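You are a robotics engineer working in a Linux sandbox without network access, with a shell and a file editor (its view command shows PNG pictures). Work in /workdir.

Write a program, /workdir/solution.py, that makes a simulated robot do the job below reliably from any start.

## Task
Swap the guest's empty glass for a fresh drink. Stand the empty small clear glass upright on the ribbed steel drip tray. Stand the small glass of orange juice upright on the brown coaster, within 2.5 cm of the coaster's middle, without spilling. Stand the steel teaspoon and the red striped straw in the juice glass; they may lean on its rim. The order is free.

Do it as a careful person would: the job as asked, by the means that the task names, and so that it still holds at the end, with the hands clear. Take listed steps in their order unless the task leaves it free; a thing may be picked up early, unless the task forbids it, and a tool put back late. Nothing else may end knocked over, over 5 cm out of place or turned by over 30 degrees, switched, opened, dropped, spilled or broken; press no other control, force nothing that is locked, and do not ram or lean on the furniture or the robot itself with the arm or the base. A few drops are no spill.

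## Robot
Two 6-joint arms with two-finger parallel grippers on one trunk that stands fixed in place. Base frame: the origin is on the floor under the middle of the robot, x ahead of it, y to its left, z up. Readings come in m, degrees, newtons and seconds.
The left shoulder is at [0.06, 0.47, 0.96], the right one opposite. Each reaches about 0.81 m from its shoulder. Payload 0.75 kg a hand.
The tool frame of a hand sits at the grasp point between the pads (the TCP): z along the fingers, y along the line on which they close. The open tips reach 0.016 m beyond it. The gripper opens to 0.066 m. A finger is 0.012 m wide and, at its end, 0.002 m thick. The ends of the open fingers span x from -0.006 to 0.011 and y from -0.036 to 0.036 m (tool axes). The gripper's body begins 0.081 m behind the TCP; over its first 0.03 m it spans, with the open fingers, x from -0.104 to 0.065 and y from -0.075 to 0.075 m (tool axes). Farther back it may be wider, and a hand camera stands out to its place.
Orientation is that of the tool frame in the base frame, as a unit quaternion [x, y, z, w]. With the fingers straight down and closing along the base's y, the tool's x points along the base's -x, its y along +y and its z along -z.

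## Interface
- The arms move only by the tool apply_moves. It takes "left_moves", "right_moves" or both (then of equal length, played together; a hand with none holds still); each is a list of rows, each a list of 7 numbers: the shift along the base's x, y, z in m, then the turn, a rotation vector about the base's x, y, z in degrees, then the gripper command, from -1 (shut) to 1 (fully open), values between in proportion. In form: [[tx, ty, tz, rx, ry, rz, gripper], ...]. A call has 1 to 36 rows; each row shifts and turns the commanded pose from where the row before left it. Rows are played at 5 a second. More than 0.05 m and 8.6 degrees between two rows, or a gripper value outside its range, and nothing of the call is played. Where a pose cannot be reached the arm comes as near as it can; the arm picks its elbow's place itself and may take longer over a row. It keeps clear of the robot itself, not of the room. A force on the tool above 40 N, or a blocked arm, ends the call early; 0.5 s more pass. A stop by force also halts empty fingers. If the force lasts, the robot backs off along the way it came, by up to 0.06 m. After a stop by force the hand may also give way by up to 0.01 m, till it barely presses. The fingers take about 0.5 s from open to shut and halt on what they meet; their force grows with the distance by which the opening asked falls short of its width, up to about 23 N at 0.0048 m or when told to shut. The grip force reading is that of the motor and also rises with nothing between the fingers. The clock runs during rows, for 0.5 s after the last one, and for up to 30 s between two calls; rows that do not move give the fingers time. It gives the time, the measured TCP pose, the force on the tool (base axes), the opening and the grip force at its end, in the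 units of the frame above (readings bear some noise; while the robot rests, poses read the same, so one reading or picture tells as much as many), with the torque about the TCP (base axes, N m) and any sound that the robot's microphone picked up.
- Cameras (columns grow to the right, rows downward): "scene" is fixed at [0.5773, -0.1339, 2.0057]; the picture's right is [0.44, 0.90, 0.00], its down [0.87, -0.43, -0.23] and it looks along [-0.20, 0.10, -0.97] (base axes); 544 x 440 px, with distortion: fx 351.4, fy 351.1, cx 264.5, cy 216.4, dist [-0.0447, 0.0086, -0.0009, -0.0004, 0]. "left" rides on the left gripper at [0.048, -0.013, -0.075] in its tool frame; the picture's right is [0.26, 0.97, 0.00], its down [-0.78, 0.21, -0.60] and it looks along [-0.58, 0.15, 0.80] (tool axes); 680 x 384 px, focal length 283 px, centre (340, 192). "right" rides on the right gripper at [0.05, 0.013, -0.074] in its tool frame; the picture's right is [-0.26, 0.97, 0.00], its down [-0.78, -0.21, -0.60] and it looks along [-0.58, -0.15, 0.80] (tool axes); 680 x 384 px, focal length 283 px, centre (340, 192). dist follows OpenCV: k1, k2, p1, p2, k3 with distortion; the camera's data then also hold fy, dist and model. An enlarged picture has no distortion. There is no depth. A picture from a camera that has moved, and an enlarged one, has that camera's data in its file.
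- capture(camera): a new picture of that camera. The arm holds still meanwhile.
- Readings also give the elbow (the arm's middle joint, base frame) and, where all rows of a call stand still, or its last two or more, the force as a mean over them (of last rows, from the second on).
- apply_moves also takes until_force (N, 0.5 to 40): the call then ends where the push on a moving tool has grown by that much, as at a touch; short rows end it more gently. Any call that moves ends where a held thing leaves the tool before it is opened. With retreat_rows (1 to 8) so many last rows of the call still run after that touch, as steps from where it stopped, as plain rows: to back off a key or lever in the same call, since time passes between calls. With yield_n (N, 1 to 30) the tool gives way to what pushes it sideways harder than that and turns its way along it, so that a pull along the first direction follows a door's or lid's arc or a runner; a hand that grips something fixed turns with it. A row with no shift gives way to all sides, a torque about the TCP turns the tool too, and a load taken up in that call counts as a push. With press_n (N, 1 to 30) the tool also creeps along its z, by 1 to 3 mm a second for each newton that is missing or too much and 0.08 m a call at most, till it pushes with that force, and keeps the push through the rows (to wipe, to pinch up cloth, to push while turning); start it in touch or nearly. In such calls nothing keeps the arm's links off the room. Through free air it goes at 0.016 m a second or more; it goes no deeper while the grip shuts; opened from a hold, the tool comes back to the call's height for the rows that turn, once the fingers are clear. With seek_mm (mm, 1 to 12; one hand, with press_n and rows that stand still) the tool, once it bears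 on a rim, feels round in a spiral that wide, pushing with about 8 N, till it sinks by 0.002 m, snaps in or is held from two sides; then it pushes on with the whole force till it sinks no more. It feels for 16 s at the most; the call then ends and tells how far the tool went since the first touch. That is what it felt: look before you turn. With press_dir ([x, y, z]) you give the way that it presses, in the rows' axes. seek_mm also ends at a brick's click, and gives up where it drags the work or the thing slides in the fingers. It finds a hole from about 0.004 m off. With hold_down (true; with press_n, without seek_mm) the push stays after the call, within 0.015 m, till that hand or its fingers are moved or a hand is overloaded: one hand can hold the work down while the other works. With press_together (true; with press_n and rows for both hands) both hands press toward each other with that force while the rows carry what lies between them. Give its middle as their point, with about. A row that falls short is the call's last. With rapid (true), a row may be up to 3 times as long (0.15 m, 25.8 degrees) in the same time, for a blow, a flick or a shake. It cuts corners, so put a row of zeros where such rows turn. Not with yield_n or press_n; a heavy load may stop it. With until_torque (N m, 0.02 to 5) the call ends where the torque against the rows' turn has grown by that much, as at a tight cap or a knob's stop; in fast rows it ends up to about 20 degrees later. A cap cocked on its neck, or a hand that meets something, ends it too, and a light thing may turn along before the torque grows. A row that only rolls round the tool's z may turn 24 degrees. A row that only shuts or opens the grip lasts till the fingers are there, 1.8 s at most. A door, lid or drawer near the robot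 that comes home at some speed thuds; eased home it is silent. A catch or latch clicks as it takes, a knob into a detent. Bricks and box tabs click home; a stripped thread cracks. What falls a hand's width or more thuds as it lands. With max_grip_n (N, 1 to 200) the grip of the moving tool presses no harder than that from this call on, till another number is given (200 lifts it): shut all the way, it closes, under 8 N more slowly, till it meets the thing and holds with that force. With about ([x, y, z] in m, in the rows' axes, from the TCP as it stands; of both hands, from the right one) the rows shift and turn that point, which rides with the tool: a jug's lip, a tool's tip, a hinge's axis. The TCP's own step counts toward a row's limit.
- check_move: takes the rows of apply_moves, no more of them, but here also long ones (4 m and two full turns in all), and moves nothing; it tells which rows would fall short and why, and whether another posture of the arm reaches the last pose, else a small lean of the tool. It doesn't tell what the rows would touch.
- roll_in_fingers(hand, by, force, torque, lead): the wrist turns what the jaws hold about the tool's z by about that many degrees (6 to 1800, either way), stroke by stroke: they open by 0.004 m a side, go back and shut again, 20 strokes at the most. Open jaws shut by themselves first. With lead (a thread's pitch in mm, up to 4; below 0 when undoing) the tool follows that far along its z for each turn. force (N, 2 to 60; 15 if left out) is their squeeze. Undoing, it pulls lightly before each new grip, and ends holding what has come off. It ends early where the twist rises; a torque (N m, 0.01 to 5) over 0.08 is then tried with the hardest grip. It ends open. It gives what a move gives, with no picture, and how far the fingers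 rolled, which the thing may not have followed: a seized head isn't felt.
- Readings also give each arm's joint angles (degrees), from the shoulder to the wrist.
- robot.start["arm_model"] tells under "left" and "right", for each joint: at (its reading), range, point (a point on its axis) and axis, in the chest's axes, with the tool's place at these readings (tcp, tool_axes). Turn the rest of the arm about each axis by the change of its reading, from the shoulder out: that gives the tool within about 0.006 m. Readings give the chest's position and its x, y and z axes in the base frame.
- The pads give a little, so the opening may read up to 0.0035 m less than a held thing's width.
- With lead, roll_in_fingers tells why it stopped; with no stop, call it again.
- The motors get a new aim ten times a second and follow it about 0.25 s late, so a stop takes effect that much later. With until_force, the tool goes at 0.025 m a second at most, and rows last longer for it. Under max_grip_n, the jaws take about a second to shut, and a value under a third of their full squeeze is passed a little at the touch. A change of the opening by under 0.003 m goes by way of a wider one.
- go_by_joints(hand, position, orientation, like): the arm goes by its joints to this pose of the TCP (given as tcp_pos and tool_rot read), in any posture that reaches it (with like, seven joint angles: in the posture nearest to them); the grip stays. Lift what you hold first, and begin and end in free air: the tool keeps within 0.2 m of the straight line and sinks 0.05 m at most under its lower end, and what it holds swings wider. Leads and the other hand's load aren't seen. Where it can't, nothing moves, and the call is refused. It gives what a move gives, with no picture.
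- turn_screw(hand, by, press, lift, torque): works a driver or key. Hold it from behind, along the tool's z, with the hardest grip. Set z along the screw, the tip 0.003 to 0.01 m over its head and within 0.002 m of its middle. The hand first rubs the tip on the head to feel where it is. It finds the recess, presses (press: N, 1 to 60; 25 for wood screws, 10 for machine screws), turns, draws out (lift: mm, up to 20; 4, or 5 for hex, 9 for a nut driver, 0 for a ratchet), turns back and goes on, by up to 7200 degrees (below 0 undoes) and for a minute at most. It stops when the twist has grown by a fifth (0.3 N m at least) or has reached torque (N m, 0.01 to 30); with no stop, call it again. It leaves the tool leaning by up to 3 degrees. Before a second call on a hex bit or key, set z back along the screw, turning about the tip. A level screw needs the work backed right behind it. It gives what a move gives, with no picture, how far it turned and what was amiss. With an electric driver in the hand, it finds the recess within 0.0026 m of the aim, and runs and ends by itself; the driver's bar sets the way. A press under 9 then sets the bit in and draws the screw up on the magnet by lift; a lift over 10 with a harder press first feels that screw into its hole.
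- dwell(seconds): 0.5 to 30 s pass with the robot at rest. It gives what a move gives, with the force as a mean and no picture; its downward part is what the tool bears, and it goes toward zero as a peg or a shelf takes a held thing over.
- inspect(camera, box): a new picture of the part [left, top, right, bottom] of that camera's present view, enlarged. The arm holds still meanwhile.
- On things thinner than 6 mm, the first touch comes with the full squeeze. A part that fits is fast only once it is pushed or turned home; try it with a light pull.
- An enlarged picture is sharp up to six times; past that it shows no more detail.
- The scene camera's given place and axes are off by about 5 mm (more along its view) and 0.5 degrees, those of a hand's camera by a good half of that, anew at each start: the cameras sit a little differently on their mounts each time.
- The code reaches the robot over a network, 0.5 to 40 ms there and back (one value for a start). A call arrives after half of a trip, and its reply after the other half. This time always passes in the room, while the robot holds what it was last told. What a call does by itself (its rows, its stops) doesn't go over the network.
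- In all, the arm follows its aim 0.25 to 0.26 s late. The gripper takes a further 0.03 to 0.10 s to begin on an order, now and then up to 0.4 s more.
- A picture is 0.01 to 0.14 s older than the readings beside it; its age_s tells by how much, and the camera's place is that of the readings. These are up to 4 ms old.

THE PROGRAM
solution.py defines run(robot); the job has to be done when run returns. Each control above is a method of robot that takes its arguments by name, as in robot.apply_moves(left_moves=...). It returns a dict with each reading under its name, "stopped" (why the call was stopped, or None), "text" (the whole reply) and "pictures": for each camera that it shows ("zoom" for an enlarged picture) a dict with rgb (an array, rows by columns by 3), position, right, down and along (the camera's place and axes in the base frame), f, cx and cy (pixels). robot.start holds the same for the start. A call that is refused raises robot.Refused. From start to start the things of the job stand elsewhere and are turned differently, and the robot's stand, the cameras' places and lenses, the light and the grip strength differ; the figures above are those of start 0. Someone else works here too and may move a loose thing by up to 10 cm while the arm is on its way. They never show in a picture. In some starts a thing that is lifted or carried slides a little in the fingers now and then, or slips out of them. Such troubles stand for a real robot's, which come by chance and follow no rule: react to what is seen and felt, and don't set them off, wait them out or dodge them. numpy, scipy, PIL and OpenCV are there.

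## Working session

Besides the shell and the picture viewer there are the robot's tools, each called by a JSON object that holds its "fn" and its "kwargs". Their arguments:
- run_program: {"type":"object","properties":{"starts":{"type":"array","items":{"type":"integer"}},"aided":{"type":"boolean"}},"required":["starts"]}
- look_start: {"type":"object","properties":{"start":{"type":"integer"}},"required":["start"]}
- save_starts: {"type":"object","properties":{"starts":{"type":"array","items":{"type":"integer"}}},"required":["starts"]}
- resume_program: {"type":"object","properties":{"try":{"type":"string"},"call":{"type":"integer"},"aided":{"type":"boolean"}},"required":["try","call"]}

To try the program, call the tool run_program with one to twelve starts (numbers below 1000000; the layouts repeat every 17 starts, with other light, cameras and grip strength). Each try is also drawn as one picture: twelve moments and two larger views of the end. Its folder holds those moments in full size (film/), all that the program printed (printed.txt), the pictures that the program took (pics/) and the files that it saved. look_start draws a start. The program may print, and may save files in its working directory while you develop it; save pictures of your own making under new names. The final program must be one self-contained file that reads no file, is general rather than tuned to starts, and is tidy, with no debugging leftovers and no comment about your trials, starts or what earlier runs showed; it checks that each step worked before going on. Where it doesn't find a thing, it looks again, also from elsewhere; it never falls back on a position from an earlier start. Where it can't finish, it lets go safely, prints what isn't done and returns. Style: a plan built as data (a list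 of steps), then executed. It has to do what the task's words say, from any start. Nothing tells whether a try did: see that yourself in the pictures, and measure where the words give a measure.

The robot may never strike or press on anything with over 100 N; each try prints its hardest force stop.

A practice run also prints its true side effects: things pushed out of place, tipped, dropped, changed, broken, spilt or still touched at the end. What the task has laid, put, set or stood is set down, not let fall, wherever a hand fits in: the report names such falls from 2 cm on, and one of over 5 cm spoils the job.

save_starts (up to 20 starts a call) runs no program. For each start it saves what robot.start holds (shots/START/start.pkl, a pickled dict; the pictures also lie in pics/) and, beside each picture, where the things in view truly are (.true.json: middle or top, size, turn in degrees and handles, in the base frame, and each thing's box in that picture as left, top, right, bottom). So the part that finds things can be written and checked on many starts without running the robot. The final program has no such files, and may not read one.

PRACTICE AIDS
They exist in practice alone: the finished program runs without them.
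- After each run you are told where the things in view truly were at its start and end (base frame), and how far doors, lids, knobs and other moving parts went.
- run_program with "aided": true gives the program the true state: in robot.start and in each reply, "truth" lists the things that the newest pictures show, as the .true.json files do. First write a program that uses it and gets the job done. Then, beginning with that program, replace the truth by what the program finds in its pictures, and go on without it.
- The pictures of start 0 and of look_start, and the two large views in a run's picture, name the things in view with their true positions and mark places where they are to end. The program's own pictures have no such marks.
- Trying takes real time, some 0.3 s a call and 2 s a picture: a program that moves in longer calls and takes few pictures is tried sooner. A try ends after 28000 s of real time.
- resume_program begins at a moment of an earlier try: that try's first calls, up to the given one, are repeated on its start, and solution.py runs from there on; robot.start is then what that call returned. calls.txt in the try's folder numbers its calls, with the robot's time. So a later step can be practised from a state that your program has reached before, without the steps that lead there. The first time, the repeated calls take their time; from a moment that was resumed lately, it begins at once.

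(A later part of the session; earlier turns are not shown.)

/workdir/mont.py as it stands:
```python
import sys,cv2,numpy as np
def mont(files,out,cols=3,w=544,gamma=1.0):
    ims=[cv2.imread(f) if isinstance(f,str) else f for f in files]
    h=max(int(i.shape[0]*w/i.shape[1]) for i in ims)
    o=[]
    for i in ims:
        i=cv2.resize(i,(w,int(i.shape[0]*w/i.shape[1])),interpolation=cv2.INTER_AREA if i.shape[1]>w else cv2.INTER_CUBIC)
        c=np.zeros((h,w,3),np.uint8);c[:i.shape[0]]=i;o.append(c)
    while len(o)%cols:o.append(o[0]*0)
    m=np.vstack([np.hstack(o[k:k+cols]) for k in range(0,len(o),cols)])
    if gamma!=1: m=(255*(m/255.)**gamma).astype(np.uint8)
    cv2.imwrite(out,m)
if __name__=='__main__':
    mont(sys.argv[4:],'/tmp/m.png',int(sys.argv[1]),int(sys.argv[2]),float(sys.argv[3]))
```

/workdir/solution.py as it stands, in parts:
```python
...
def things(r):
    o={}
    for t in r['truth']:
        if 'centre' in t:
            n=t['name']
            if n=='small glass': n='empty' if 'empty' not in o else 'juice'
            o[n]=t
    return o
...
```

```bash
mkdir -p /workdir/src; cd /workdir; cat > src/a_base.py <<'E'
"""Swap a guest's empty glass for a glass of juice with a teaspoon and a straw in it.

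The scene camera finds the things; the hand camera lines the fingers up with them.
The glasses are wider than the gripper opens, so they are pinched by the rim and
carried just above the counter. Spoon and straw are picked up near their upper end
and set into the glass already leaning. Every step is checked and, if need be, redone.
"""
from dataclasses import dataclass, field, replace
from itertools import product

import cv2
import numpy as np
from scipy.optimize import least_squares
from scipy.spatial.transform import Rotation

rad = np.radians
UP = np.array([0.0, 0.0, 1.0])

# The counter and the things on it (m).
COUNTER = 0.900
GLASS_HEIGHT, GLASS_FLOOR = 0.085, 0.008
RIM_RADIUS, FOOT_RADIUS, WALL_SLOPE = 0.038, 0.028, rad(7)
JUICE_LEVEL, JUICE_RADIUS = 0.045, 0.031
COASTER_RADIUS, COASTER_HEIGHT = 0.050, 0.006
TRAY_SIZE, TRAY_HEIGHT = (0.160, 0.190), 0.011
LENGTH = {"spoon": 0.140, "straw": 0.197}
AXIS_HEIGHT = {"spoon": 0.006, "straw": 0.003}

# The arms: shoulder to elbow, elbow to wrist, wrist to TCP (m).
UPPER_ARM, FOREARM, HAND = np.array([0.0595, 0.0, 0.3]), 0.3, 0.2
WRIST_REACH = 0.590
JOINT_LOW = rad([-110, -60, 0, -120, 20, -168])
JOINT_HIGH = rad([110, 66, 150, 120, 120, 168])
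JOINT_LAG = rad([0.15, 0.92, 0.45, 0.10, 0.20, 0.05])
FULL_OPENING, FINGERTIP = 0.066, 0.016


class Trouble(Exception):
    """An attempt at a step has failed."""


# ---------------------------------------------------------------- geometry

def turn(vector):
    return Rotation.from_rotvec(vector).as_matrix()


def turn_vector(matrix):
    return Rotation.from_matrix(matrix).as_rotvec()


def about_y(angle):
    c, s = np.cos(angle), np.sin(angle)
    return np.array([[c, 0.0, s], [0.0, 1.0, 0.0], [-s, 0.0, c]])


def about_z(angle):
    c, s = np.cos(angle), np.sin(angle)
    return np.array([[c, -s, 0.0], [s, c, 0.0], [0.0, 0.0, 1.0]])


def heading(angle):
    return np.array([np.cos(angle), np.sin(angle), 0.0])


def angle_of(vector):
    return float(np.arctan2(vector[1], vector[0]))


def wrap(angle):
    return (angle + np.pi) % (2 * np.pi) - np.pi


def apart(a, b):
    """The level distance between two points."""
    return float(np.hypot(a[0] - b[0], a[1] - b[1]))


def at_height(point, z):
    return np.array([point[0], point[1], z])


def circle(centre, radius, count):
    angles = np.arange(count) * 2 * np.pi / count
    return centre + radius * np.c_[np.cos(angles), np.sin(angles), np.zeros(count)]


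def eased(count):
    """Fractions of a way that start and end slowly."""
    t = np.arange(1, count + 1) / count
    return 0.5 * t + 0.25 * (1 - np.cos(np.pi * t))


@dataclass
class Pose:
    pos: np.ndarray
    rot: np.ndarray

    def shifted(self, shift):
        return Pose(self.pos + shift, self.rot)

    def backed(self, distance):
        return self.shifted(-distance * self.rot[:, 2])

    def turned(self, rotation, pivot):
        return Pose(pivot + rotation @ (self.pos - pivot), rotation @ self.rot)

    def to_base(self, points):
        return points @ self.rot.T + self.pos

    def to_tool(self, points):
        return (points - self.pos) @ self.rot

    def towards(self, other, t):
        step = turn(t * turn_vector(other.rot @ self.rot.T))
        return Pose(self.pos + t * (other.pos - self.pos), step @ self.rot)


@dataclass
class Thing:
    """pos is the middle of its underside. yaw points to a rod's foot (the spoon's bowl)."""
    name: str
    pos: np.ndarray
    yaw: float = 0.0
    score: float = 0.0
    standing: np.ndarray = None

    def points(self):
        """Points on its outside, for keeping clear of it."""
        if self.standing is not None:
            return np.linspace(*self.standing, 20)
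        along, across = heading(self.yaw), heading(self.yaw + np.pi / 2)
        if self.name == "straw":
            return self.pos + 0.006 * UP + np.outer(np.linspace(-0.5, 0.5, 25), along * LENGTH["straw"])
        if self.name == "spoon":
            handle = self.pos + np.outer(np.linspace(-0.5, 0.5, 18), along * LENGTH["spoon"])
            return np.vstack([handle, circle(self.pos + 0.047 * along, 0.015, 10)]) + 0.012 * UP
        if self.name == "coaster":
            return np.vstack([circle(self.pos + COASTER_HEIGHT * UP, COASTER_RADIUS * k, 24) for k in (0.5, 1)])
        if self.name == "tray":
            grid = np.array(list(product(np.linspace(-0.5, 0.5, 11), repeat=2))) * TRAY_SIZE
            return self.pos + TRAY_HEIGHT * UP + grid @ np.array([along, across])
        return np.vstack([circle(self.pos + k * GLASS_HEIGHT * UP, FOOT_RADIUS + k * (RIM_RADIUS - FOOT_RADIUS), 20)
                          for k in np.linspace(0, 1, 6)])


def hand_boxes(opening):
    """The hand as boxes in the tool frame: their low corners and their high corners."""
    boxes = [((-0.104, -0.035, -0.150), (0.0, 0.035, -0.081)),
             ((-0.035, -0.078, -0.125), (0.035, 0.078, -0.075)),
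             ((0.0, -0.030, -0.125), (0.070, 0.030, -0.070)),
             ((-0.040, -0.040, -0.240), (0.040, 0.040, -0.125))]
    stations = [0.0, 0.008, 0.018, 0.030, 0.045, 0.092]
    for near, far in zip(stations, stations[1:]):
        wide, outer = min(0.006 + 0.33 * far, 0.032), opening / 2 + 0.002 + 0.42 * far
        for low, high in ((opening / 2, outer), (-outer, -opening / 2)):
            boxes.append(((-wide, low, FINGERTIP - far), (wide, high, FINGERTIP - near)))
    return np.array(boxes).transpose(1, 0, 2)


def clearance(pose, boxes, points):
    """The least distance from the hand at this pose to any of the points."""
    local = pose.to_tool(points)
    local = local[np.linalg.norm(local + 0.1 * UP, axis=1) < 0.25][:, None]
    if not len(local):
        return 0.1
    outside = np.maximum(np.maximum(boxes[0] - local, local - boxes[1]), 0)
    return min(0.1, float(np.sqrt((outside ** 2).sum(axis=2).min())))


def lowest(pose, boxes):
    """The height of the boxes' lowest corner."""
    return float(pose.pos[2] + np.minimum(boxes[0] * pose.rot[2], boxes[1] * pose.rot[2]).sum(axis=1).min())


def gap(a, b):
    return float(np.sqrt(((a[:, None] - b) ** 2).sum(axis=2).min())) if len(a) and len(b) else 1.0


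# ---------------------------------------------------------------- the arms

class Arm:
    """One arm: its kinematics, and moves that make up for its joints' lag and sag."""

    def __init__(self, robot, side):
        self.robot, self.side = robot, side
        self.shoulder = np.array(robot.start["chest position"]) + robot.start["arm_model"][side]["point"][1]
        self.read(robot.start)
        self.command = self.pose
        self.aim = self.joints
        self.trend = np.zeros(6)
        self.trim_pos, self.trim_rot = np.zeros(3), np.zeros(3)
        self.opening = FULL_OPENING
        self.parked = False

    def read(self, reply):
        self.pose = Pose(np.array(reply[self.side + "_tcp_pos"]),
                         Rotation.from_quat(reply[self.side + "_tool_rot"]).as_matrix())
        self.joints = self.inverse(self.pose)
        self.width = reply[self.side + "_gripper_width"]

    def bearing(self, point):
        return angle_of(point - self.shoulder)

    def forward(self, q):
        upper = about_z(q[0]) @ about_y(q[1])
        fore = upper @ about_y(q[2])
        rot = fore @ about_z(q[3]) @ about_y(q[4]) @ about_z(q[5])
        return Pose(self.shoulder + upper @ UPPER_ARM + FOREARM * fore[:, 2] + HAND * rot[:, 2], rot)

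    def wrist(self, pose):
        return pose.pos - HAND * pose.rot[:, 2] - self.shoulder

    def inverse(self, pose):
        w, upper, offset = self.wrist(pose), np.linalg.norm(UPPER_ARM), np.arctan2(UPPER_ARM[0], UPPER_ARM[2])
        bend = np.arccos(np.clip((w @ w - upper ** 2 - FOREARM ** 2) / (2 * upper * FOREARM), -1, 1))
        lean = (np.arctan2(np.hypot(w[0], w[1]), w[2])
                - np.arctan2(FOREARM * np.sin(bend), upper + FOREARM * np.cos(bend)))
        m = (about_z(angle_of(w)) @ about_y(lean + bend)).T @ pose.rot
        return np.array([angle_of(w), lean - offset, bend + offset, np.arctan2(m[1, 2], m[0, 2]),
                         np.arccos(np.clip(m[2, 2], -1, 1)), np.arctan2(m[2, 1], -m[2, 0])])

    def strain(self, *poses):
        """How near the poses come to the arm's limits: 0 is easy, infinity out of reach."""
        worst = 0.0
        for pose in poses:
            spare = WRIST_REACH - np.linalg.norm(self.wrist(pose))
            if spare < 0:
                return np.inf
            q = self.inverse(pose)
            room = np.minimum(q - JOINT_LOW, JOINT_HIGH - q).min()
            if room < 0:
                return np.inf
            worst = max(worst, max(0, 1 - spare / 0.03) ** 2 + max(0, 1 - room / rad(20)) ** 2 + 0.3 * q[3] ** 2)
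        return worst

    def raised(self, pose, rise):
        """The pose so much higher, drawn in as far as the arm's length demands."""
        w = self.wrist(pose) + rise * UP
        out, most = np.hypot(w[0], w[1]), np.sqrt(max((WRIST_REACH - 0.005) ** 2 - w[2] ** 2, 0.01))
        return pose.shifted(rise * UP + min(0.0, most - out) * heading(angle_of(w)))

    def follow(self, path, opening=None, rest=0, free=True, **options):
        """Go through joint positions. In free air, what is missed at the end trims later commands."""
        if opening is not None:
            self.opening = opening
        if free and len(path):
            self.aim = self.joints
        commands = [self.command]
        for q in path:
            self.trend = np.clip(self.trend + (q - self.aim) / rad(0.12), -1, 1)
            self.aim = q
            ahead = self.forward(q + JOINT_LAG * self.trend)
            ahead, last = Pose(ahead.pos + self.trim_pos, turn(self.trim_rot) @ ahead.rot), commands[-1]
            parts = int(max(np.linalg.norm(ahead.pos - last.pos) / 0.048,
                            np.linalg.norm(turn_vector(ahead.rot @ last.rot.T)) / rad(8.4))) + 1
            commands += [last.towards(ahead, (k + 1) / parts) for k in range(parts)]
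        commands += [commands[-1]] * rest
        grip = float(np.clip(2 * self.opening / FULL_OPENING - 1, -1, 1))
        rows = [[*map(float, b.pos - a.pos), *map(float, np.degrees(turn_vector(b.rot @ a.rot.T))), grip]
                for a, b in zip(commands, commands[1:])]
        self.parked = False
        for first in range(0, len(rows), 36):
            reply = self.robot.apply_moves(**{self.side + "_moves": rows[first:first + 36]}, **options)
            self.read(reply)
            self.command = commands[min(first + 36, len(rows))]
            if reply["stopped"]:
                self.command, self.aim, self.trend = self.pose, self.joints, np.zeros(6)
                self.trim_pos, self.trim_rot = np.zeros(3), np.zeros(3)
                raise Trouble(f"the {self.side} arm stopped: {reply['stopped']}")
        if free and len(path):
            wanted = self.forward(self.aim)
            self.trim_pos = np.clip(self.trim_pos + 0.7 * (wanted.pos - self.pose.pos), -0.03, 0.03)
            self.trim_rot = np.clip(self.trim_rot + 0.7 * turn_vector(wanted.rot @ self.pose.rot.T), -0.08, 0.08)

    def line_path(self, start, end, speed=0.12):
        turning = np.linalg.norm(turn_vector(end.rot @ start.rot.T))
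        count = int(max(np.linalg.norm(end.pos - start.pos) / (0.2 * speed), turning / rad(40 * speed))) + 1
        return [self.inverse(start.towards(end, t)) for t in eased(count)]

    def swing_path(self, start, end, speed=0.2):
        a, b = self.inverse(start), self.inverse(end)
        count = int(np.linalg.norm((b - a) * [2, 2, 1.4, 1, 1, 1]) / rad(40 * speed)) + 1
        return [a + t * (b - a) for t in eased(count)]

    def line(self, pose, speed=0.12, **options):
        self.follow(self.line_path(self.forward(self.aim), pose, speed), **options)

    def settle(self, tolerance=0.002):
        """Take up what is still missing to the pose last asked for."""
        for _ in range(3):
            if np.linalg.norm(self.forward(self.aim).pos - self.pose.pos) > tolerance:
                self.follow([self.aim], rest=1)

    def grip(self, opening, **options):
        self.follow([], opening=opening, rest=4, **options)

    def touch_down(self, pose, above, below):
        """Sink from above the pose in small steps, till the hand stays behind its aim."""
        self.line(pose.shifted(above * UP), speed=0.06)
        self.settle()
        missed = self.pose.pos[2] - self.forward(self.aim).pos[2]
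        for height in np.arange(above - 0.003, -below, -0.003):
            self.follow([self.inverse(pose.shifted(height * UP))], rest=1, free=False)
            if self.pose.pos[2] - (pose.pos[2] + height) - missed > 0.0045:
                return True
        return False
E
cat > src/c_plan.py <<'E'
# ---------------------------------------------------------------- planning

BITE = 0.009
GLASS_OPENING, ROD_OPENING = 0.046, 0.030
CARRY_HEIGHT = 0.030
GRIP_FROM_FOOT = {"spoon": 0.116, "straw": 0.160}
LEAN = rad(27)


def rim_pose(foot, facing, side, tilt):
    """The pinch on a glass's rim, to the left (side 1) or right (-1) of the way the hand faces."""
    rot = about_z(facing) @ turn([-side * WALL_SLOPE, 0, 0]) @ about_y(np.pi - tilt)
    rim = foot + GLASS_HEIGHT * UP + side * (RIM_RADIUS - 0.001) * heading(facing + np.pi / 2)
    return Pose(rim, rot).backed(-BITE)


def over_glass(grasp):
    return grasp.backed(0.030).shifted(0.028 * UP)


def crowding(poses, boxes, points, least=0.008, ample=0.035):
    """A cost for coming near the points; infinite where the hand would not pass."""
    room = min(clearance(pose, boxes, points) for pose in poses)
    return np.inf if room < least else 3 * max(0.0, 1 - room / ample) ** 2


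@dataclass
class GlassMove:
    cost: float
    arm: Arm
    side: int
    tilt: float
    facing_from: float
    facing_to: float


def plan_glass_move(arms, start, goal, obstacles):
    """The easiest pinch that takes a glass from start to goal, or None."""
    boxes, moves = hand_boxes(GLASS_OPENING), []
    for arm, side, tilt in product(arms, (1, -1), rad([10, 20, 28, 36, 44, 52])):
        ends = []
        for foot in (start, goal):
            options = []
            for swivel in rad([0, 20, -20, 45, -45, 70, -70]):
                facing = arm.bearing(foot) + swivel
                grasp = rim_pose(foot, facing, side, tilt)
                poses = grasp, grasp.shifted(CARRY_HEIGHT * UP), over_glass(grasp)
                cost = arm.strain(*poses) + 0.5 * abs(swivel)
                if np.isfinite(cost):
                    options.append((cost + crowding(poses, boxes, obstacles), facing))
            ends.append(min(options, default=(np.inf, 0.0)))
        moves.append(GlassMove(ends[0][0] + ends[1][0] + 3 * tilt ** 2, arm, side, tilt, ends[0][1], ends[1][1]))
    best = min(moves, key=lambda move: move.cost)
    return best if np.isfinite(best.cost) else None


def carry_poses(grasp, start, goal, swivel, obstacles):
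    """Poses that take a held glass low over the counter, round what stands in its way."""
    tall = obstacles[obstacles[:, 2] > COUNTER + 0.02]
    sideways = heading(angle_of(goal - start) + np.pi / 2)
    boxes, routes = hand_boxes(0.0), []
    for bulge, hop in [(b, 0) for b in (0, 0.03, -0.03, 0.06, -0.06, 0.1, -0.1, 0.14, -0.14)] + [(0, 0.09)]:
        if bulge * sideways[0] < -0.035:
            continue
        poses, room = [], 0.1
        for t in eased(int((apart(start, goal) + abs(bulge) + 2 * hop + 0.1 * abs(swivel)) / 0.016) + 2):
            foot = at_height(start + t * (goal - start), COUNTER + CARRY_HEIGHT)
            foot += np.sin(np.pi * t) * bulge * sideways + min(1, 3 * np.sin(np.pi * t)) * hop * UP
            poses.append(grasp.turned(about_z(t * swivel), start).shifted(foot - start))
            room = min(room, clearance(poses[-1], boxes, tall), gap(Thing("glass", foot).points(), tall))
        routes.append((30 * max(0, 0.03 - room) + abs(bulge) + 5 * hop, poses))
    return min(routes, key=lambda route: route[0])[1]


@dataclass
class RodGrip:
    """How a lying rod is taken: the fingers point towards its foot by pitch, and lean sideways by roll."""
    arm: Arm
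    name: str
    reverse: bool
    flip: bool
    pitch: float
    roll: float
    from_foot: float

    def ends(self, rod):
        """The rod's foot and top."""
        half = heading(rod.yaw + np.pi * self.reverse) * LENGTH[self.name] / 2
        middle = rod.pos + AXIS_HEIGHT[self.name] * UP
        return np.array([middle + half, middle - half])

    def pose(self, rod):
        """The hand with its fingertips on the counter, either side of the rod."""
        foot, top = self.ends(rod)
        rot = (about_z(angle_of(foot - top)) @ turn([self.roll, 0, 0])
               @ about_y(np.pi - self.pitch) @ about_z(np.pi * self.flip))
        pose = Pose(foot + (top - foot) * self.from_foot / LENGTH[self.name], rot).backed(FINGERTIP - 0.003)
        tip = FINGERTIP * rot[2, 2] - 0.006 * abs(rot[2, 0]) - 0.004 * abs(rot[2, 1])
        return Pose(at_height(pose.pos, COUNTER - tip), rot)

    def cost(self, rod, obstacles):
        grasp = self.pose(rod)
        poses = grasp, over_rod(grasp)
        cost = self.arm.strain(*poses) + 25 * self.roll ** 2 + 1.5 * self.pitch ** 2 + 0.3 * self.flip
        if np.isfinite(cost):
            cost += crowding(poses, hand_boxes(ROD_OPENING), obstacles, least=0.002, ample=0.015)
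            cost += crowding(poses[1:], hand_boxes(FULL_OPENING), obstacles)
        return cost


def over_rod(grasp):
    return grasp.backed(0.020).shifted(0.025 * UP)


def rod_grips(arms, rod, obstacles, places):
    """For each way in which the rod can lie in a hand, the cheapest grip and its cost."""
    found = []
    for arm, reverse, flip, pitch, from_foot in product(
            arms, (False, True) if rod.name == "straw" else (False,), (False, True),
            rad([-35, -25, -15, 0, 10, 20, 30]), places):
        grips = [RodGrip(arm, rod.name, reverse, flip, pitch, roll, from_foot)
                 for roll in rad([0, 7, -7, 14, -14, 21, -21])]
        cost, grip = min(((grip.cost(rod, obstacles), grip) for grip in grips), key=lambda pair: pair[0])
        if np.isfinite(cost):
            found.append((cost, grip))
    return sorted(found, key=lambda pair: pair[0])


def leaning_poses(held, glass, towards, spin):
    """The hand with the held rod's foot over the glass, and with it on the glass's floor."""
    down = -np.cos(LEAN) * UP - np.sin(LEAN) * heading(towards)
    own = (held[0] - held[1]) / np.linalg.norm(held[0] - held[1])
    axis = np.cross(own, down)
    rot = turn(spin * down) @ turn(axis / np.linalg.norm(axis) * np.arccos(np.clip(own @ down, -1, 1)))
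    feet = (glass.pos + (GLASS_HEIGHT + 0.022) * UP,
            glass.pos + (GLASS_FLOOR + 0.005) * UP - 0.013 * heading(towards))
    return [Pose(foot - rot @ held[0], rot) for foot in feet]


def plan_insertion(arm, held, glass, obstacles, neighbour):
    """The cost and the two poses of the best way to set the held rod into the glass.

    neighbour is the direction in which another rod leans there already, or None.
    """
    options = []
    for towards, spin in product(rad(np.arange(0, 360, 20)), rad(np.arange(0, 360, 15))):
        poses = leaning_poses(held, glass, towards, spin)
        cost = arm.strain(*poses) + 1.5 * (1 + poses[0].rot[2, 2]) ** 2
        if neighbour is not None:
            cost += 1.5 * (abs(wrap(towards - neighbour)) - rad(70)) ** 2
        if np.isfinite(cost):
            options.append((cost, poses))
    boxes, best = hand_boxes(0.024), (np.inf, None)
    for cost, poses in sorted(options, key=lambda option: option[0]):
        if cost >= best[0]:
            break
        if lowest(poses[1], boxes) > COUNTER + 0.025:
            cost += crowding(poses + [poses[1].backed(0.03)], boxes, obstacles, ample=0.022)
            if cost < best[0]:
                best = cost, poses
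    return best


def plan_rod(arms, rod, glass, obstacles, neighbour):
    """The cost and the grip with which the rod goes into the glass most easily."""
    best = np.inf, None
    for cost, grip in rod_grips(arms, rod, obstacles, [GRIP_FROM_FOOT[rod.name]]):
        if cost < best[0] and grip.pitch >= 0 and apart(grip.arm.shoulder, glass.pos) < 0.8:
            held = grip.pose(rod).to_tool(grip.ends(rod))
            cost += plan_insertion(grip.arm, held, glass, obstacles, neighbour)[0]
            if cost < best[0]:
                best = cost, grip
    return best
E
cat > dev/plantest.py <<'E'
import pickle,json,time,sys
exec(open('/workdir/src/a_base.py').read()); exec(open('/workdir/src/c_plan.py').read())
NM={'steel drip tray':'tray','coaster':'coaster','teaspoon':'spoon','paper straw':'straw'}
def truth_things(lst):
    o={}
    for t in lst:
        if 'centre' in t:
            n=NM.get(t['name']) or ('empty' if 'empty' not in o else 'juice')
            o[n]=Thing(n,at_height(t['centre'],t['foot_top_z'][0]),rad(t['yaw']))
    return o
if __name__=='__main__':
  for i in range(17):
    class Rb: start=pickle.load(open(f'/workdir/shots/{i}/start.pkl','rb'))
    arms=[Arm(Rb,'left'),Arm(Rb,'right')]
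    W=truth_things(json.load(open(f'/workdir/shots/{i}/pics/000_scene.true.json'))['things'])
    obs=lambda *ex: np.vstack([t.points() for n,t in W.items() if n not in ex])
    s=f'{i}: ';t0=time.time()
    for n,g in(('empty',at_height(W['tray'].pos,.911)),('juice',at_height(W['coaster'].pos,.906))):
        m=plan_glass_move(arms,W[n].pos,g,obs(n))
        s+=f'{n} '+(f'{m.arm.side[0]} c{m.cost:.1f} s{m.side} t{np.degrees(m.tilt):.0f} | ' if m else 'NONE | ')
        W[n].pos=g
    for n in('spoon','straw'):
        c,g=plan_rod(arms,W[n],W['juice'],obs(n),None)
        s+=f'{n} '
        if g:
            c2,p=plan_insertion(g.arm,g.pose(W[n]).to_tool(g.ends(W[n])),W['juice'],obs(n),None)
            s+=f'{g.arm.side[0]} c{c:.1f}/{c2:.1f} f{int(g.flip)} p{np.degrees(g.pitch):.0f} r{np.degrees(g.roll):.0f} tilt{np.degrees(np.arccos(-p[0].rot[2,2])):.0f} | '
        else: s+=f'NONE({len(rod_grips(arms,W[n],obs(n),[.07,.1]))}) | '
    print(s,f'{time.time()-t0:.1f}s')
E
python3 dev/plantest.py
```

```text
0: empty l c0.3 s1 t10 | juice l c0.7 s1 t20 | spoon r c3.9/3.0 f1 p0 r7 tilt84 | straw r c2.5/1.3 f0 p30 r7 tilt70 |  2.8s
1: empty l c0.6 s1 t20 | juice l c1.5 s1 t36 | spoon NONE(6) | straw r c1.5/1.0 f0 p30 r0 tilt67 |  2.9s
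2: empty l c0.1 s-1 t10 | juice l c0.7 s-1 t20 | spoon l c0.9/0.1 f0 p30 r-7 tilt36 | straw NONE(32) |  1.9s
3: empty l c0.1 s1 t10 | juice l c0.1 s1 t10 | spoon l c4.2/0.5 f0 p10 r-21 tilt53 | straw NONE(40) |  2.8s
4: empty l c0.1 s1 t10 | juice l c0.8 s-1 t28 | spoon r c4.6/2.8 f0 p0 r-14 tilt81 | straw r c1.7/1.5 f0 p20 r0 tilt77 |  3.1s
5: empty l c1.1 s1 t28 | juice r c0.8 s-1 t28 | spoon r c1.8/0.9 f0 p0 r-7 tilt63 | straw r c0.6/0.4 f0 p20 r0 tilt53 |  2.5s
6: empty l c0.3 s1 t10 | juice l c1.4 s1 t36 | spoon r c1.0/0.9 f0 p20 r0 tilt61 | straw r c1.2/1.0 f0 p20 r0 tilt66 |  2.5s
7: empty l c0.4 s1 t20 | juice r c0.8 s1 t28 | spoon NONE(16) | straw r c0.6/0.4 f0 p20 r0 tilt53 |  2.3s
8: empty l c0.6 s1 t20 | juice r c0.6 s1 t20 | spoon r c3.0/0.9 f0 p0 r-14 tilt63 | straw r c0.5/0.3 f0 p20 r0 tilt51 |  2.4s
9: empty l c0.1 s1 t10 | juice l c0.8 s1 t28 | spoon l c0.5/0.1 f0 p30 r0 tilt34 | straw r c1.7/1.5 f0 p20 r0 tilt77 |  2.6s
10: empty l c0.9 s1 t28 | juice l c2.4 s1 t44 | spoon NONE(4) | straw NONE(34) |  1.0s
11: empty l c0.3 s1 t10 | juice l c1.5 s1 t36 | spoon NONE(12) | straw NONE(37) |  1.1s
12: empty l c0.1 s1 t10 | juice l c1.8 s1 t36 | spoon r c5.5/1.9 f0 p0 r-21 tilt68 | straw r c1.0/0.9 f0 p20 r0 tilt65 |  2.4s
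13: empty l c1.5 s1 t36 | juice r c0.7 s1 t28 | spoon r c0.5/0.3 f0 p20 r0 tilt46 | straw r c0.5/0.3 f0 p20 r0 tilt51 |  2.0s
14: empty l c0.9 s-1 t28 | juice r c0.4 s1 t20 | spoon r c0.4/0.2 f0 p20 r0 tilt44 | straw r c0.4/0.2 f0 p20 r0 tilt48 |  2.2s
15: empty l c1.0 s1 t28 | juice r c0.9 s1 t28 | spoon r c0.5/0.3 f0 p20 r0 tilt49 | straw r c0.6/0.4 f0 p20 r0 tilt53 |  5.0s
16: empty l c0.1 s1 t10 | juice l c0.5 s1 t20 | spoon r c1.6/1.1 f0 p30 r0 tilt64 | straw r c1.5/1.0 f0 p30 r0 tilt64 |  3.9s
```

```bash
cd /workdir; cat >> src/c_plan.py <<'E'


def plan_relay(arms, rod, glass, obstacles, neighbour, spots):
    """A grip, and a place to lay the rod from where it is easily taken to the glass."""
    firsts = rod_grips(arms, rod, obstacles, [k * LENGTH[rod.name] for k in (0.5, 0.75)])
    seconds = []
    for arm, flip, pitch in product(arms, (False, True), rad([10, 20, 30])):
        grip = RodGrip(arm, rod.name, False, flip, pitch, 0.0, GRIP_FROM_FOOT[rod.name])
        held = grip.pose(rod).to_tool(grip.ends(rod))
        seconds.append((min(plan_insertion(arm, held, glass, obstacles, neighbour)[0], 8.0), grip))
    seconds = sorted(seconds, key=lambda pair: pair[0])
    seconds = seconds[:3] + [pair for pair in seconds if pair[1].arm is not seconds[0][1].arm][:1]
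    places = []
    for spot in spots:
        cost = min(later + grip.cost(spot, obstacles) for later, grip in seconds)
        if np.isfinite(cost):
            cost += 3 * max(0.0, 1 - gap(spot.points(), obstacles) / 0.06) + 2 * apart(spot.pos, rod.pos)
            places.append((cost, spot))
    best = np.inf, None, None
    for cost, spot in sorted(places, key=lambda pair: pair[0]):
        for first, grip in firsts[:16]:
            if cost + first < best[0]:
                laid = replace(spot, yaw=spot.yaw + np.pi * grip.reverse)
                total = cost + first + 0.5 * grip.cost(laid, obstacles)
                if total < best[0]:
                    best = total, grip, laid
    return best
E
cat > src/d_job.py <<'E'
# ---------------------------------------------------------------- the job

class Job:
    def __init__(self, robot):
        self.robot = robot
        self.arms = [Arm(robot, "left"), Arm(robot, "right")]
        self.eyes = Eyes(robot, self.arms)
        self.things = {}
        self.offset = {arm: np.zeros(3) for arm in self.arms}
        self.leans = {}

    def obstacles(self, *but):
        points = [thing.points() for name, thing in self.things.items() if name not in but]
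        return np.vstack(points + [np.array([[5.0, 0.0, 1.0]])])

    def travel(self, arm, goal, load=(), speed=0.2, **options):
        """Rise, swing over everything on the counter and come down to the goal."""
        start, boxes = arm.forward(arm.aim), hand_boxes(arm.opening)
        obstacles, routes = self.obstacles(), []
        load = np.reshape(load, (-1, 3))

        def bottom(pose):
            return min([lowest(pose, boxes), *pose.to_base(load)[:, 2]])

        for height in COUNTER + GLASS_HEIGHT + np.array([0.022, 0.05, 0.08, 0.12, 0.16]):
            high = [arm.raised(pose, max(0.0, height - bottom(pose))) for pose in (start, goal)]
            swing = arm.swing_path(*high, speed)
            room = min(min(clearance(pose, boxes, obstacles), gap(pose.to_base(load), obstacles),
                           bottom(pose) - COUNTER - GLASS_HEIGHT) for pose in map(arm.forward, swing))
            routes.append((room, arm.line_path(start, high[0], 0.7 * speed) + swing
                           + arm.line_path(high[1], goal, 0.6 * speed)))
            if room > 0.02:
                break
        arm.follow(max(routes, key=lambda route: route[0])[1], **options)

    def park(self, arm):
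        """Take the arm back beside its shoulder, out of the scene camera's way."""
        if not arm.parked:
            outwards = np.sign(arm.shoulder[1]) * rad(40)
            pose = Pose(arm.shoulder + 0.27 * heading(outwards) + 0.16 * UP, about_z(outwards) @ about_y(np.pi))
            self.travel(arm, pose, speed=0.3)
            arm.parked = True

    def line_up(self, arm, thing, hover):
        """Hover over the thing and see it with the hand camera. Gives it as this arm reckons places."""
        seen = replace(thing, pos=thing.pos + self.offset[arm])
        self.travel(arm, hover(seen), opening=FULL_OPENING)
        for _ in range(3):
            expected, seen = seen, self.eyes.from_hand(arm, seen)
            if seen is None:
                raise Trouble(f"the {thing.name} is not under the hand")
            if np.linalg.norm(seen.pos - expected.pos) < 0.006:
                break
            arm.line(hover(seen), speed=0.08)
        if apart(seen.pos, thing.pos) < 0.03:
            self.offset[arm] = seen.pos - thing.pos
        return seen

    def move_glass(self, name, place):
        glass = self.things[name]
        goal = self.things[place].pos + UP * (TRAY_HEIGHT if place == "tray" else COASTER_HEIGHT)
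        move = plan_glass_move(self.arms, glass.pos, goal, self.obstacles(name))
        if move is None:
            raise Trouble(f"no arm can take the {name} to the {place}")
        arm = move.arm
        note(f"glass {name} {arm.side} side {move.side} tilt {np.degrees(move.tilt):.0f}")

        def pinch(thing):
            return rim_pose(thing.pos, move.facing_from, move.side, move.tilt)

        seen = self.line_up(arm, glass, lambda thing: over_glass(pinch(thing)))
        grasp = pinch(seen)
        arm.line(over_glass(grasp), speed=0.06, opening=GLASS_OPENING, rest=1)
        arm.line(grasp, speed=0.06)
        arm.settle()
        note("before shut", arm, name)
        arm.grip(0.0)
        note("shut", arm, name)
        goal = goal + self.offset[arm]
        swivel = wrap(move.facing_to - move.facing_from)
        route = carry_poses(grasp, seen.pos, goal, swivel, self.obstacles(name))
        arm.line(route[0], speed=0.04)
        note("lifted", arm, name)
        arm.follow([arm.inverse(pose) for pose in route])
        note("carried", arm, name)
        final = grasp.turned(about_z(swivel), seen.pos).shifted(goal - seen.pos)
        touched = arm.touch_down(final, above=0.012, below=0.016)
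        note(f"down {touched}", arm, name)
        arm.grip(0.02)
        arm.grip(0.04)
        note("open", arm, name)
        arm.line(over_glass(final), speed=0.06, free=False)
        self.things[name] = replace(glass, pos=goal - self.offset[arm])
        self.park(arm)

    def take_rod(self, grip):
        """Pick the rod up. Gives its two ends in the tool frame."""
        arm, rod = grip.arm, self.things[grip.name]
        note(f"rod {grip.name} {arm.side} flip {grip.flip} pitch {np.degrees(grip.pitch):.0f} roll {np.degrees(grip.roll):.0f}")
        seen = self.line_up(arm, rod, lambda thing: over_rod(grip.pose(thing)))
        grasp = grip.pose(seen)
        arm.line(grasp.shifted(0.025 * UP), speed=0.08, opening=ROD_OPENING)
        touched = arm.touch_down(grasp, above=0.012, below=0.02)
        note(f"touched {touched} nominal z {grasp.pos[2]:.4f}", arm, grip.name)
        arm.grip(0.0)
        note("shut", arm, grip.name)
        held = at_height(arm.pose.pos, grasp.pos[2])
        held = Pose(held, arm.pose.rot).to_tool(grip.ends(seen)) * [1, 0, 1]
        arm.line(grasp.shifted(0.03 * UP), speed=0.05, free=False)
        note("lifted", arm, grip.name, held)
        if arm.width < 0.0015:
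            raise Trouble(f"the fingers missed the {grip.name}")
        del self.things[grip.name]
        return held

    def lay_rod(self, grip, held, spot):
        arm = grip.arm
        pose = grip.pose(replace(spot, pos=spot.pos + self.offset[arm] * [1, 1, 0]))
        self.travel(arm, pose.shifted(0.03 * UP), np.linspace(*held, 12))
        arm.touch_down(pose, above=0.012, below=0.012)
        arm.grip(ROD_OPENING)
        note("laid", arm, grip.name)
        arm.line(over_rod(pose), speed=0.08, free=False)
        self.things[grip.name] = spot
        self.park(arm)

    def stand_rod(self, name, place):
        rod, glass, obstacles = self.things[name], self.things[place], self.obstacles(name)
        neighbour = next((towards for other, towards in self.leans.items() if other != name), None)
        cost, grip = plan_rod(self.arms, rod, glass, obstacles, neighbour)
        if cost > 3:
            spots = self.eyes.free_spots(name, obstacles)
            relayed, first, spot = plan_relay(self.arms, rod, glass, obstacles, neighbour, spots)
            note(f"direct {cost:.1f} relayed {relayed:.1f} {spot}")
            if relayed + 1 < cost:
                self.lay_rod(first, self.take_rod(first), spot)
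                return
        if grip is None:
            raise Trouble(f"no arm can take the {name} to the {place}")
        arm, held = grip.arm, self.take_rod(grip)
        glass = replace(glass, pos=glass.pos + self.offset[arm])
        poses = plan_insertion(arm, held, glass, obstacles, neighbour)[1]
        if poses is None:
            raise Trouble(f"the {name} cannot be turned into the {place}")
        entry, final = poses
        self.travel(arm, entry, np.linspace(*held, 12), speed=0.15)
        arm.settle()
        note("entry", arm, name, held)
        self.eyes.peek(arm, glass)
        arm.line(final.shifted(0.012 * UP), speed=0.05)
        arm.line(final, speed=0.03, free=False)
        note("final", arm, name, held)
        arm.grip(0.024)
        note("released", arm, name)
        arm.line(final.backed(0.035), speed=0.05)
        foot, top = final.to_base(held) - self.offset[arm]
        self.leans[name] = angle_of(top - foot)
        top = foot + LENGTH[name] * (np.cos(rad(35)) * UP + np.sin(rad(35)) * heading(self.leans[name]))
        self.things[name] = Thing(name, foot, standing=np.array([foot, top]))
        self.park(arm)
        note("parked", arm, name)
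E
cat > dev/harness.py <<'E'
import pickle as _pickle
_NM={'steel drip tray':'tray','coaster':'coaster','teaspoon':'spoon','paper straw':'straw'}
class _Rec:
    def __init__(s,robot): s.r=robot; s.start=robot.start; s.log=[('start',{},robot.start)]; s.Refused=robot.Refused; s.last=robot.start
    def __getattr__(s,n):
        def f(**k):
            r=getattr(s.r,n)(**k); s.log.append((n,k,r)); s.last=r
            if 'time' in r: s.t=r['time']; s.reading=r
            return r
        return f
    t=0; reading=None
_REC=[None]
def _truth(r,prev={}):
    o={}; gl=[]
    for t in r.get('truth',[]):
        if 'centre' in t:
            if t['name']=='small glass': gl.append(t)
            elif t['name'] in _NM: o[_NM[t['name']]]=t
    if len(gl)==2: o['empty'],o['juice']=gl
    return o
def note(text,arm=None,name=None,held=None):
    R=_REC[0]; s=f'[{len(R.log)-1} {R.t:.0f}s] {text}'
    if arm is not None:
        s+=f' tcp {arm.pose.pos.round(3).tolist()} miss {((arm.pose.pos-arm.forward(arm.aim).pos)*1e3).round().astype(int).tolist()} w {arm.width*1e3:.1f}'
    t=_truth(R.last).get(name)
    if t:
        s+=f' | true {t["centre"]} yaw {t["yaw"]} tilt {t["tilt"]} z {t["foot_top_z"]}'
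    if held is not None:
        e=arm.pose.to_base(held); d=e[0]-e[1]
        s+=f' | mine {e.mean(0).round(3).tolist()} yaw {np.degrees(angle_of(d)):.0f} el {np.degrees(np.arcsin(-d[2]/np.linalg.norm(d))):.0f} footz {e[0][2]:.3f}'
    R.log.append(('note',{'text':text},{})) if False else None
    print(s)
_run=run
def run(robot):
    _REC[0]=_Rec(robot)
    try: _run(_REC[0])
    finally:
        for n,k,r in _REC[0].log:
            for p in r.get('pictures',{}).values():
                p['png']=cv2.imencode('.png',p['rgb'])[1]; p['rgb']=None
        _pickle.dump(_REC[0].log,open('log.pkl','wb'))
E
cat > dev/truth_eyes.py <<'E'
class Eyes:
    def __init__(s,robot,arms): s.robot=robot; s.sc=robot.start['pictures']['scene']
    def zoom(s,p,half):
        sc=s.sc; d=np.array(p)-sc['position']; z=d@sc['along']
        u,v=sc['cx']+sc['f']*(d@sc['right'])/z, sc['cy']+sc['f']*(d@sc['down'])/z; h=half*sc['f']/z; w=h*544/440
        u=np.clip(u,w,544-w); v=np.clip(v,h,440-h)
        return s.robot.inspect(camera='scene',box=[int(u-w),int(v-h),int(u+w),int(v+h)])
    def all(s):
        return {n:Thing(n,at_height(t['centre'],t['foot_top_z'][0]),rad(t['yaw'])) for n,t in _truth(s.robot.last).items()}
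    def from_hand(s,arm,thing):
        s.robot.capture(camera=arm.side); t=s.all().get(thing.name)
        if t is None: return thing
        if apart(t.pos,thing.pos)>.03: note('MOVED',arm,thing.name); return None
        return t
    def peek(s,arm,glass): s.robot.capture(camera=arm.side); s.zoom(glass.pos+.08*UP,.12)
    def free_spots(s,name,obstacles):
        o=[]
        for x,y,yaw in product(np.arange(.48,.62,.035),np.arange(-.35,.2,.035),rad(np.arange(-90,91,22.5))):
            t=Thing(name,np.array([x,y,COUNTER]),yaw); p=t.points()
            if p[:,0].min()>.43 and gap(p,obstacles)>.025: o.append(t)
        return o
def run(robot):
    job=Job(robot); job.things=job.eyes.all()
    for a in job.arms: job.park(a)
    robot.capture(camera='scene')
    for y in (-.4,-.15,.1,.35): job.eyes.zoom([.53,y,.9],.21)
    job.things=job.eyes.all(); first=dict(job.things)
    for n in ('spoon','empty'): job.eyes.zoom(job.things[n].pos,.11)
    for f,n,p in((job.move_glass,'empty','tray'),(job.move_glass,'juice','coaster'),(job.stand_rod,'spoon','juice'),(job.stand_rod,'straw','juice')):
        for k in range(5):
            try: f(n,p)
            except Trouble as e:
                note(f'TROUBLE {e}',None,n)
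                for a in job.arms:
                    if not a.parked: a.grip(.04); job.park(a)
            job.eyes.zoom(job.things[p].pos,.11)
            robot.capture(camera='scene')
            for m,t in job.eyes.all().items():
                if t.pos[2]<.93 and (m in('spoon','straw') and _truth(robot.last)[m]['foot_top_z'][1]>.96): continue
                if m!=n and m in job.things and apart(t.pos,job.things[m].pos)>.015: note('OTHER MOVED '+m,None,m)
                job.things[m]=t
            note('after',None,n)
            if n in('spoon','straw'):
                if job.things[n].standing is not None: break
                job.eyes.zoom(job.things[n].pos,.21)
            elif apart(job.things[n].pos,job.things[p].pos)<.02: break
E
cat src/a_base.py src/c_plan.py src/d_job.py dev/truth_eyes.py dev/harness.py > solution.py
```

```text
(no output)
```

{"fn": "run_program", "kwargs": {"starts": [15], "aided": true}}

```text
start 15: the program ran to its end; ended at 165 s after 107 calls; force stops 0; side effects: none; picture: runs/005_start15/film.png
truly, at the start (base frame, m): small glass middle [0.46, -0.006, 0.949], turned -90.0 degrees; steel drip tray middle [0.473, 0.198, 0.905], turned -171.0 degrees; small glass middle [0.501, -0.133, 0.943], turned 121.0 degrees; coaster middle [0.46, -0.006, 0.903], turned -90.0 degrees; teaspoon middle [0.569, -0.286, 0.907], turned -13.0 degrees; small glass top [0.501, -0.133, 0.908], turned 121.0 degrees; paper straw middle [0.551, -0.407, 0.903], turned -48.0 degrees
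truly, at the end (base frame, m): small glass middle [0.478, 0.19, 0.954], turned -76.0 degrees; steel drip tray middle [0.473, 0.198, 0.905], turned -171.0 degrees; small glass middle [0.467, 0.005, 0.949], turned 164.0 degrees; coaster middle [0.46, -0.006, 0.903], turned -90.0 degrees; teaspoon middle [0.482, -0.001, 0.97], turned 152.0 degrees; small glass top [0.467, 0.005, 0.914], turned 164.0 degrees; paper straw middle [0.468, -0.033, 0.999], turned 107.0 degrees
9] yaw 164.0 tilt 0 z [0.906, 0.991]
[55 77s] rod spoon right flip False pitch 20 roll 0
[65 91s] touched True nominal z 0.9171 tcp [0.52, -0.276, 0.917] miss [0, -1, 6] w 29.0 | true [0.569, -0.286, 0.907] yaw -13.0 tilt 0 z [0.9, 0.914]
[66 93s] shut tcp [0.521, -0.273, 0.917] miss [1, 1, 6] w 7.8 | true [0.571, -0.28, 0.907] yaw -11.0 tilt 2 z [0.899, 0.915]
[67 94s] lifted tcp [0.521, -0.274, 0.942] miss [1, 1, -5] w 7.8 | true [0.571, -0.281, 0.931] yaw -11.0 tilt 2 z [0.923, 0.94] | mine [0.569, -0.285, 0.93] yaw -13 el 1 footz 0.929
[72 106s] entry tcp [0.508, -0.018, 1.123] miss [-1, 0, -1] w 7.8 | true [0.494, -0.002, 1.074] yaw 160.0 tilt 72 z [1.005, 1.144] | mine [0.496, -0.006, 1.074] yaw 160 el 63 footz 1.012
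[76 109s] final tcp [0.494, -0.015, 1.033] miss [-2, -2, 4] w 7.8 | true [0.479, 0.001, 0.984] yaw 160.0 tilt 72 z [0.914, 1.054] | mine [0.483, -0.003, 0.985] yaw 160 el 63 footz 0.922
[77 111s] released tcp [0.493, -0.014, 1.032] miss [-3, -1, 2] w 23.9 | true [0.483, 0.003, 0.971] yaw 168.0 tilt 57 z [0.907, 1.034]
[80 121s] parked tcp [0.266, -0.646, 1.137] miss [-1, -3, 17] w 23.9 | true [0.483, 0.003, 0.971] yaw 168.0 tilt 57 z [0.907, 1.034]
[82 121s] after | true [0.483, 0.003, 0.971] yaw 168.0 tilt 57 z [0.907, 1.034]
[82 121s] rod straw right flip False pitch 30 roll 0
[91 136s] touched True nominal z 0.9169 tcp [0.505, -0.357, 0.919] miss [0, -1, 5] w 28.9 | true [0.551, -0.407, 0.903] yaw -48.0 tilt 0 z [0.9, 0.906]
[92 137s] shut tcp [0.507, -0.356, 0.918] miss [1, 1, 5] w 4.1 | true [0.557, -0.401, 0.905] yaw -43.0 tilt 38 z [0.9, 0.91]
[93 139s] lifted tcp [0.506, -0.356, 0.945] miss [1, 0, -2] w 4.2 | true [0.557, -0.403, 0.931] yaw -44.0 tilt 37 z [0.926, 0.936] | mine [0.551, -0.407, 0.931] yaw -48 el 0 footz 0.930
[97 150s] entry tcp [0.467, -0.066, 1.163] miss [0, 1, -1] w 4.2 | true [0.471, -0.033, 1.097] yaw 104.0 tilt 73 z [1.005, 1.188] | mine [0.475, -0.038, 1.1] yaw 100 el 63 footz 1.012
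[101 154s] final tcp [0.464, -0.056, 1.074] miss [0, -2, 4] w 4.2 | true [0.467, -0.023, 1.007] yaw 105.0 tilt 72 z [0.917, 1.097] | mine [0.473, -0.028, 1.011] yaw 99 el 63 footz 0.923
[102 155s] released tcp [0.463, -0.056, 1.07] miss [-1, -2, 0] w 24.4 | true [0.468, -0.033, 0.999] yaw 107.0 tilt 73 z [0.919, 1.08]
[105 165s] parked tcp [0.266, -0.649, 1.134] miss [0, -5, 14] w 24.4 | true [0.468, -0.033, 0.999] yaw 107.0 tilt 73 z [0.919, 1.08]
[107 165s] after | true [0.468, -0.033, 0.999] yaw 107.0 tilt 73 z [0.919, 1.08]
```

```bash
cd /workdir; cat runs/005_start15/printed.txt
```

```text
[9 7s] glass empty left side 1 tilt 28
[13 16s] before shut tcp [0.482, 0.024, 0.982] miss [1, 1, -2] w 46.1 | true [0.46, -0.006, 0.949] yaw -90.0 tilt 0 z [0.906, 0.991]
[14 18s] shut tcp [0.482, 0.024, 0.978] miss [1, 1, -5] w 3.6 | true [0.468, -0.004, 0.952] yaw -80.0 tilt 8 z [0.902, 1.001]
[15 20s] lifted tcp [0.483, 0.03, 0.997] miss [0, -1, -10] w 3.3 | true [0.468, 0.001, 0.971] yaw -80.0 tilt 8 z [0.921, 1.02]
[16 23s] carried tcp [0.497, 0.226, 1.014] miss [0, 1, 7] w 3.3 | true [0.479, 0.195, 0.99] yaw -83.0 tilt 10 z [0.939, 1.04]
[26 32s] down True tcp [0.497, 0.223, 0.982] miss [1, -2, 6] w 3.1 | true [0.48, 0.191, 0.957] yaw -83.0 tilt 10 z [0.907, 1.008]
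[28 36s] open tcp [0.495, 0.224, 0.976] miss [-1, -2, 0] w 40.2 | true [0.478, 0.19, 0.954] yaw -76.0 tilt 0 z [0.911, 0.996]
[32 42s] after | true [0.478, 0.19, 0.954] yaw -76.0 tilt 0 z [0.911, 0.996]
[32 42s] glass juice right side 1 tilt 28
[37 51s] before shut tcp [0.482, -0.102, 0.977] miss [0, 0, 0] w 45.8 | true [0.501, -0.133, 0.943] yaw 121.0 tilt 0 z [0.9, 0.985]
[38 53s] shut tcp [0.483, -0.102, 0.978] miss [1, 0, 0] w 4.5 | true [0.506, -0.126, 0.944] yaw 131.0 tilt 3 z [0.898, 0.99]
[39 54s] lifted tcp [0.481, -0.096, 0.999] miss [1, 0, -8] w 4.5 | true [0.504, -0.121, 0.966] yaw 132.0 tilt 3 z [0.921, 1.011]
[40 57s] carried tcp [0.428, 0.011, 1.006] miss [0, 1, -1] w 4.5 | true [0.463, 0.003, 0.974] yaw 163.0 tilt 4 z [0.928, 1.019]
[49 66s] down True tcp [0.428, 0.011, 0.983] miss [1, 1, 3] w 4.7 | true [0.464, 0.004, 0.95] yaw 163.0 tilt 5 z [0.904, 0.997]
[51 69s] open tcp [0.428, 0.011, 0.982] miss [0, 0, 2] w 39.2 | true [0.467, 0.005, 0.949] yaw 164.0 tilt 0 z [0.906, 0.991]
[55 77s] after | true [0.467, 0.005, 0.949] yaw 164.0 tilt 0 z [0.906, 0.991]
[55 77s] rod spoon right flip False pitch 20 roll 0
[65 91s] touched True nominal z 0.9171 tcp [0.52, -0.276, 0.917] miss [0, -1, 6] w 29.0 | true [0.569, -0.286, 0.907] yaw -13.0 tilt 0 z [0.9, 0.914]
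[66 93s] shut tcp [0.521, -0.273, 0.917] miss [1, 1, 6] w 7.8 | true [0.571, -0.28, 0.907] yaw -11.0 tilt 2 z [0.899, 0.915]
[67 94s] lifted tcp [0.521, -0.274, 0.942] miss [1, 1, -5] w 7.8 | true [0.571, -0.281, 0.931] yaw -11.0 tilt 2 z [0.923, 0.94] | mine [0.569, -0.285, 0.93] yaw -13 el 1 footz 0.929
[72 106s] entry tcp [0.508, -0.018, 1.123] miss [-1, 0, -1] w 7.8 | true [0.494, -0.002, 1.074] yaw 160.0 tilt 72 z [1.005, 1.144] | mine [0.496, -0.006, 1.074] yaw 160 el 63 footz 1.012
[76 109s] final tcp [0.494, -0.015, 1.033] miss [-2, -2, 4] w 7.8 | true [0.479, 0.001, 0.984] yaw 160.0 tilt 72 z [0.914, 1.054] | mine [0.483, -0.003, 0.985] yaw 160 el 63 footz 0.922
[77 111s] released tcp [0.493, -0.014, 1.032] miss [-3, -1, 2] w 23.9 | true [0.483, 0.003, 0.971] yaw 168.0 tilt 57 z [0.907, 1.034]
[80 121s] parked tcp [0.266, -0.646, 1.137] miss [-1, -3, 17] w 23.9 | true [0.483, 0.003, 0.971] yaw 168.0 tilt 57 z [0.907, 1.034]
[82 121s] after | true [0.483, 0.003, 0.971] yaw 168.0 tilt 57 z [0.907, 1.034]
[82 121s] rod straw right flip False pitch 30 roll 0
[91 136s] touched True nominal z 0.9169 tcp [0.505, -0.357, 0.919] miss [0, -1, 5] w 28.9 | true [0.551, -0.407, 0.903] yaw -48.0 tilt 0 z [0.9, 0.906]
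[92 137s] shut tcp [0.507, -0.356, 0.918] miss [1, 1, 5] w 4.1 | true [0.557, -0.401, 0.905] yaw -43.0 tilt 38 z [0.9, 0.91]
[93 139s] lifted tcp [0.506, -0.356, 0.945] miss [1, 0, -2] w 4.2 | true [0.557, -0.403, 0.931] yaw -44.0 tilt 37 z [0.926, 0.936] | mine [0.551, -0.407, 0.931] yaw -48 el 0 footz 0.930
[97 150s] entry tcp [0.467, -0.066, 1.163] miss [0, 1, -1] w 4.2 | true [0.471, -0.033, 1.097] yaw 104.0 tilt 73 z [1.005, 1.188] | mine [0.475, -0.038, 1.1] yaw 100 el 63 footz 1.012
[101 154s] final tcp [0.464, -0.056, 1.074] miss [0, -2, 4] w 4.2 | true [0.467, -0.023, 1.007] yaw 105.0 tilt 72 z [0.917, 1.097] | mine [0.473, -0.028, 1.011] yaw 99 el 63 footz 0.923
[102 155s] released tcp [0.463, -0.056, 1.07] miss [-1, -2, 0] w 24.4 | true [0.468, -0.033, 0.999] yaw 107.0 tilt 73 z [0.919, 1.08]
[105 165s] parked tcp [0.266, -0.649, 1.134] miss [0, -5, 14] w 24.4 | true [0.468, -0.033, 0.999] yaw 107.0 tilt 73 z [0.919, 1.08]
[107 165s] after | true [0.468, -0.033, 0.999] yaw 107.0 tilt 73 z [0.919, 1.08]
```

```bash
cd /workdir; ls runs/005_start15/pics/*.png | xargs -n1 basename | tr '\n' ' '; python3 mont.py 4 420 0.8 $(ls runs/005_start15/pics/*.png | grep -v 000_ | grep -v scene | tail -16)
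```

```text
000_left.png 000_right.png 000_scene.png 004_scene.png 005_zoom.png 006_zoom.png 007_zoom.png 008_zoom.png 009_zoom.png 010_zoom.png 013_left.png 037_zoom.png 038_scene.png 041_right.png 066_zoom.png 067_scene.png 070_right.png 088_right.png 089_zoom.png 098_zoom.png 099_scene.png 102_right.png 118_right.png 119_zoom.png 128_zoom.png 129_scene.png 
```

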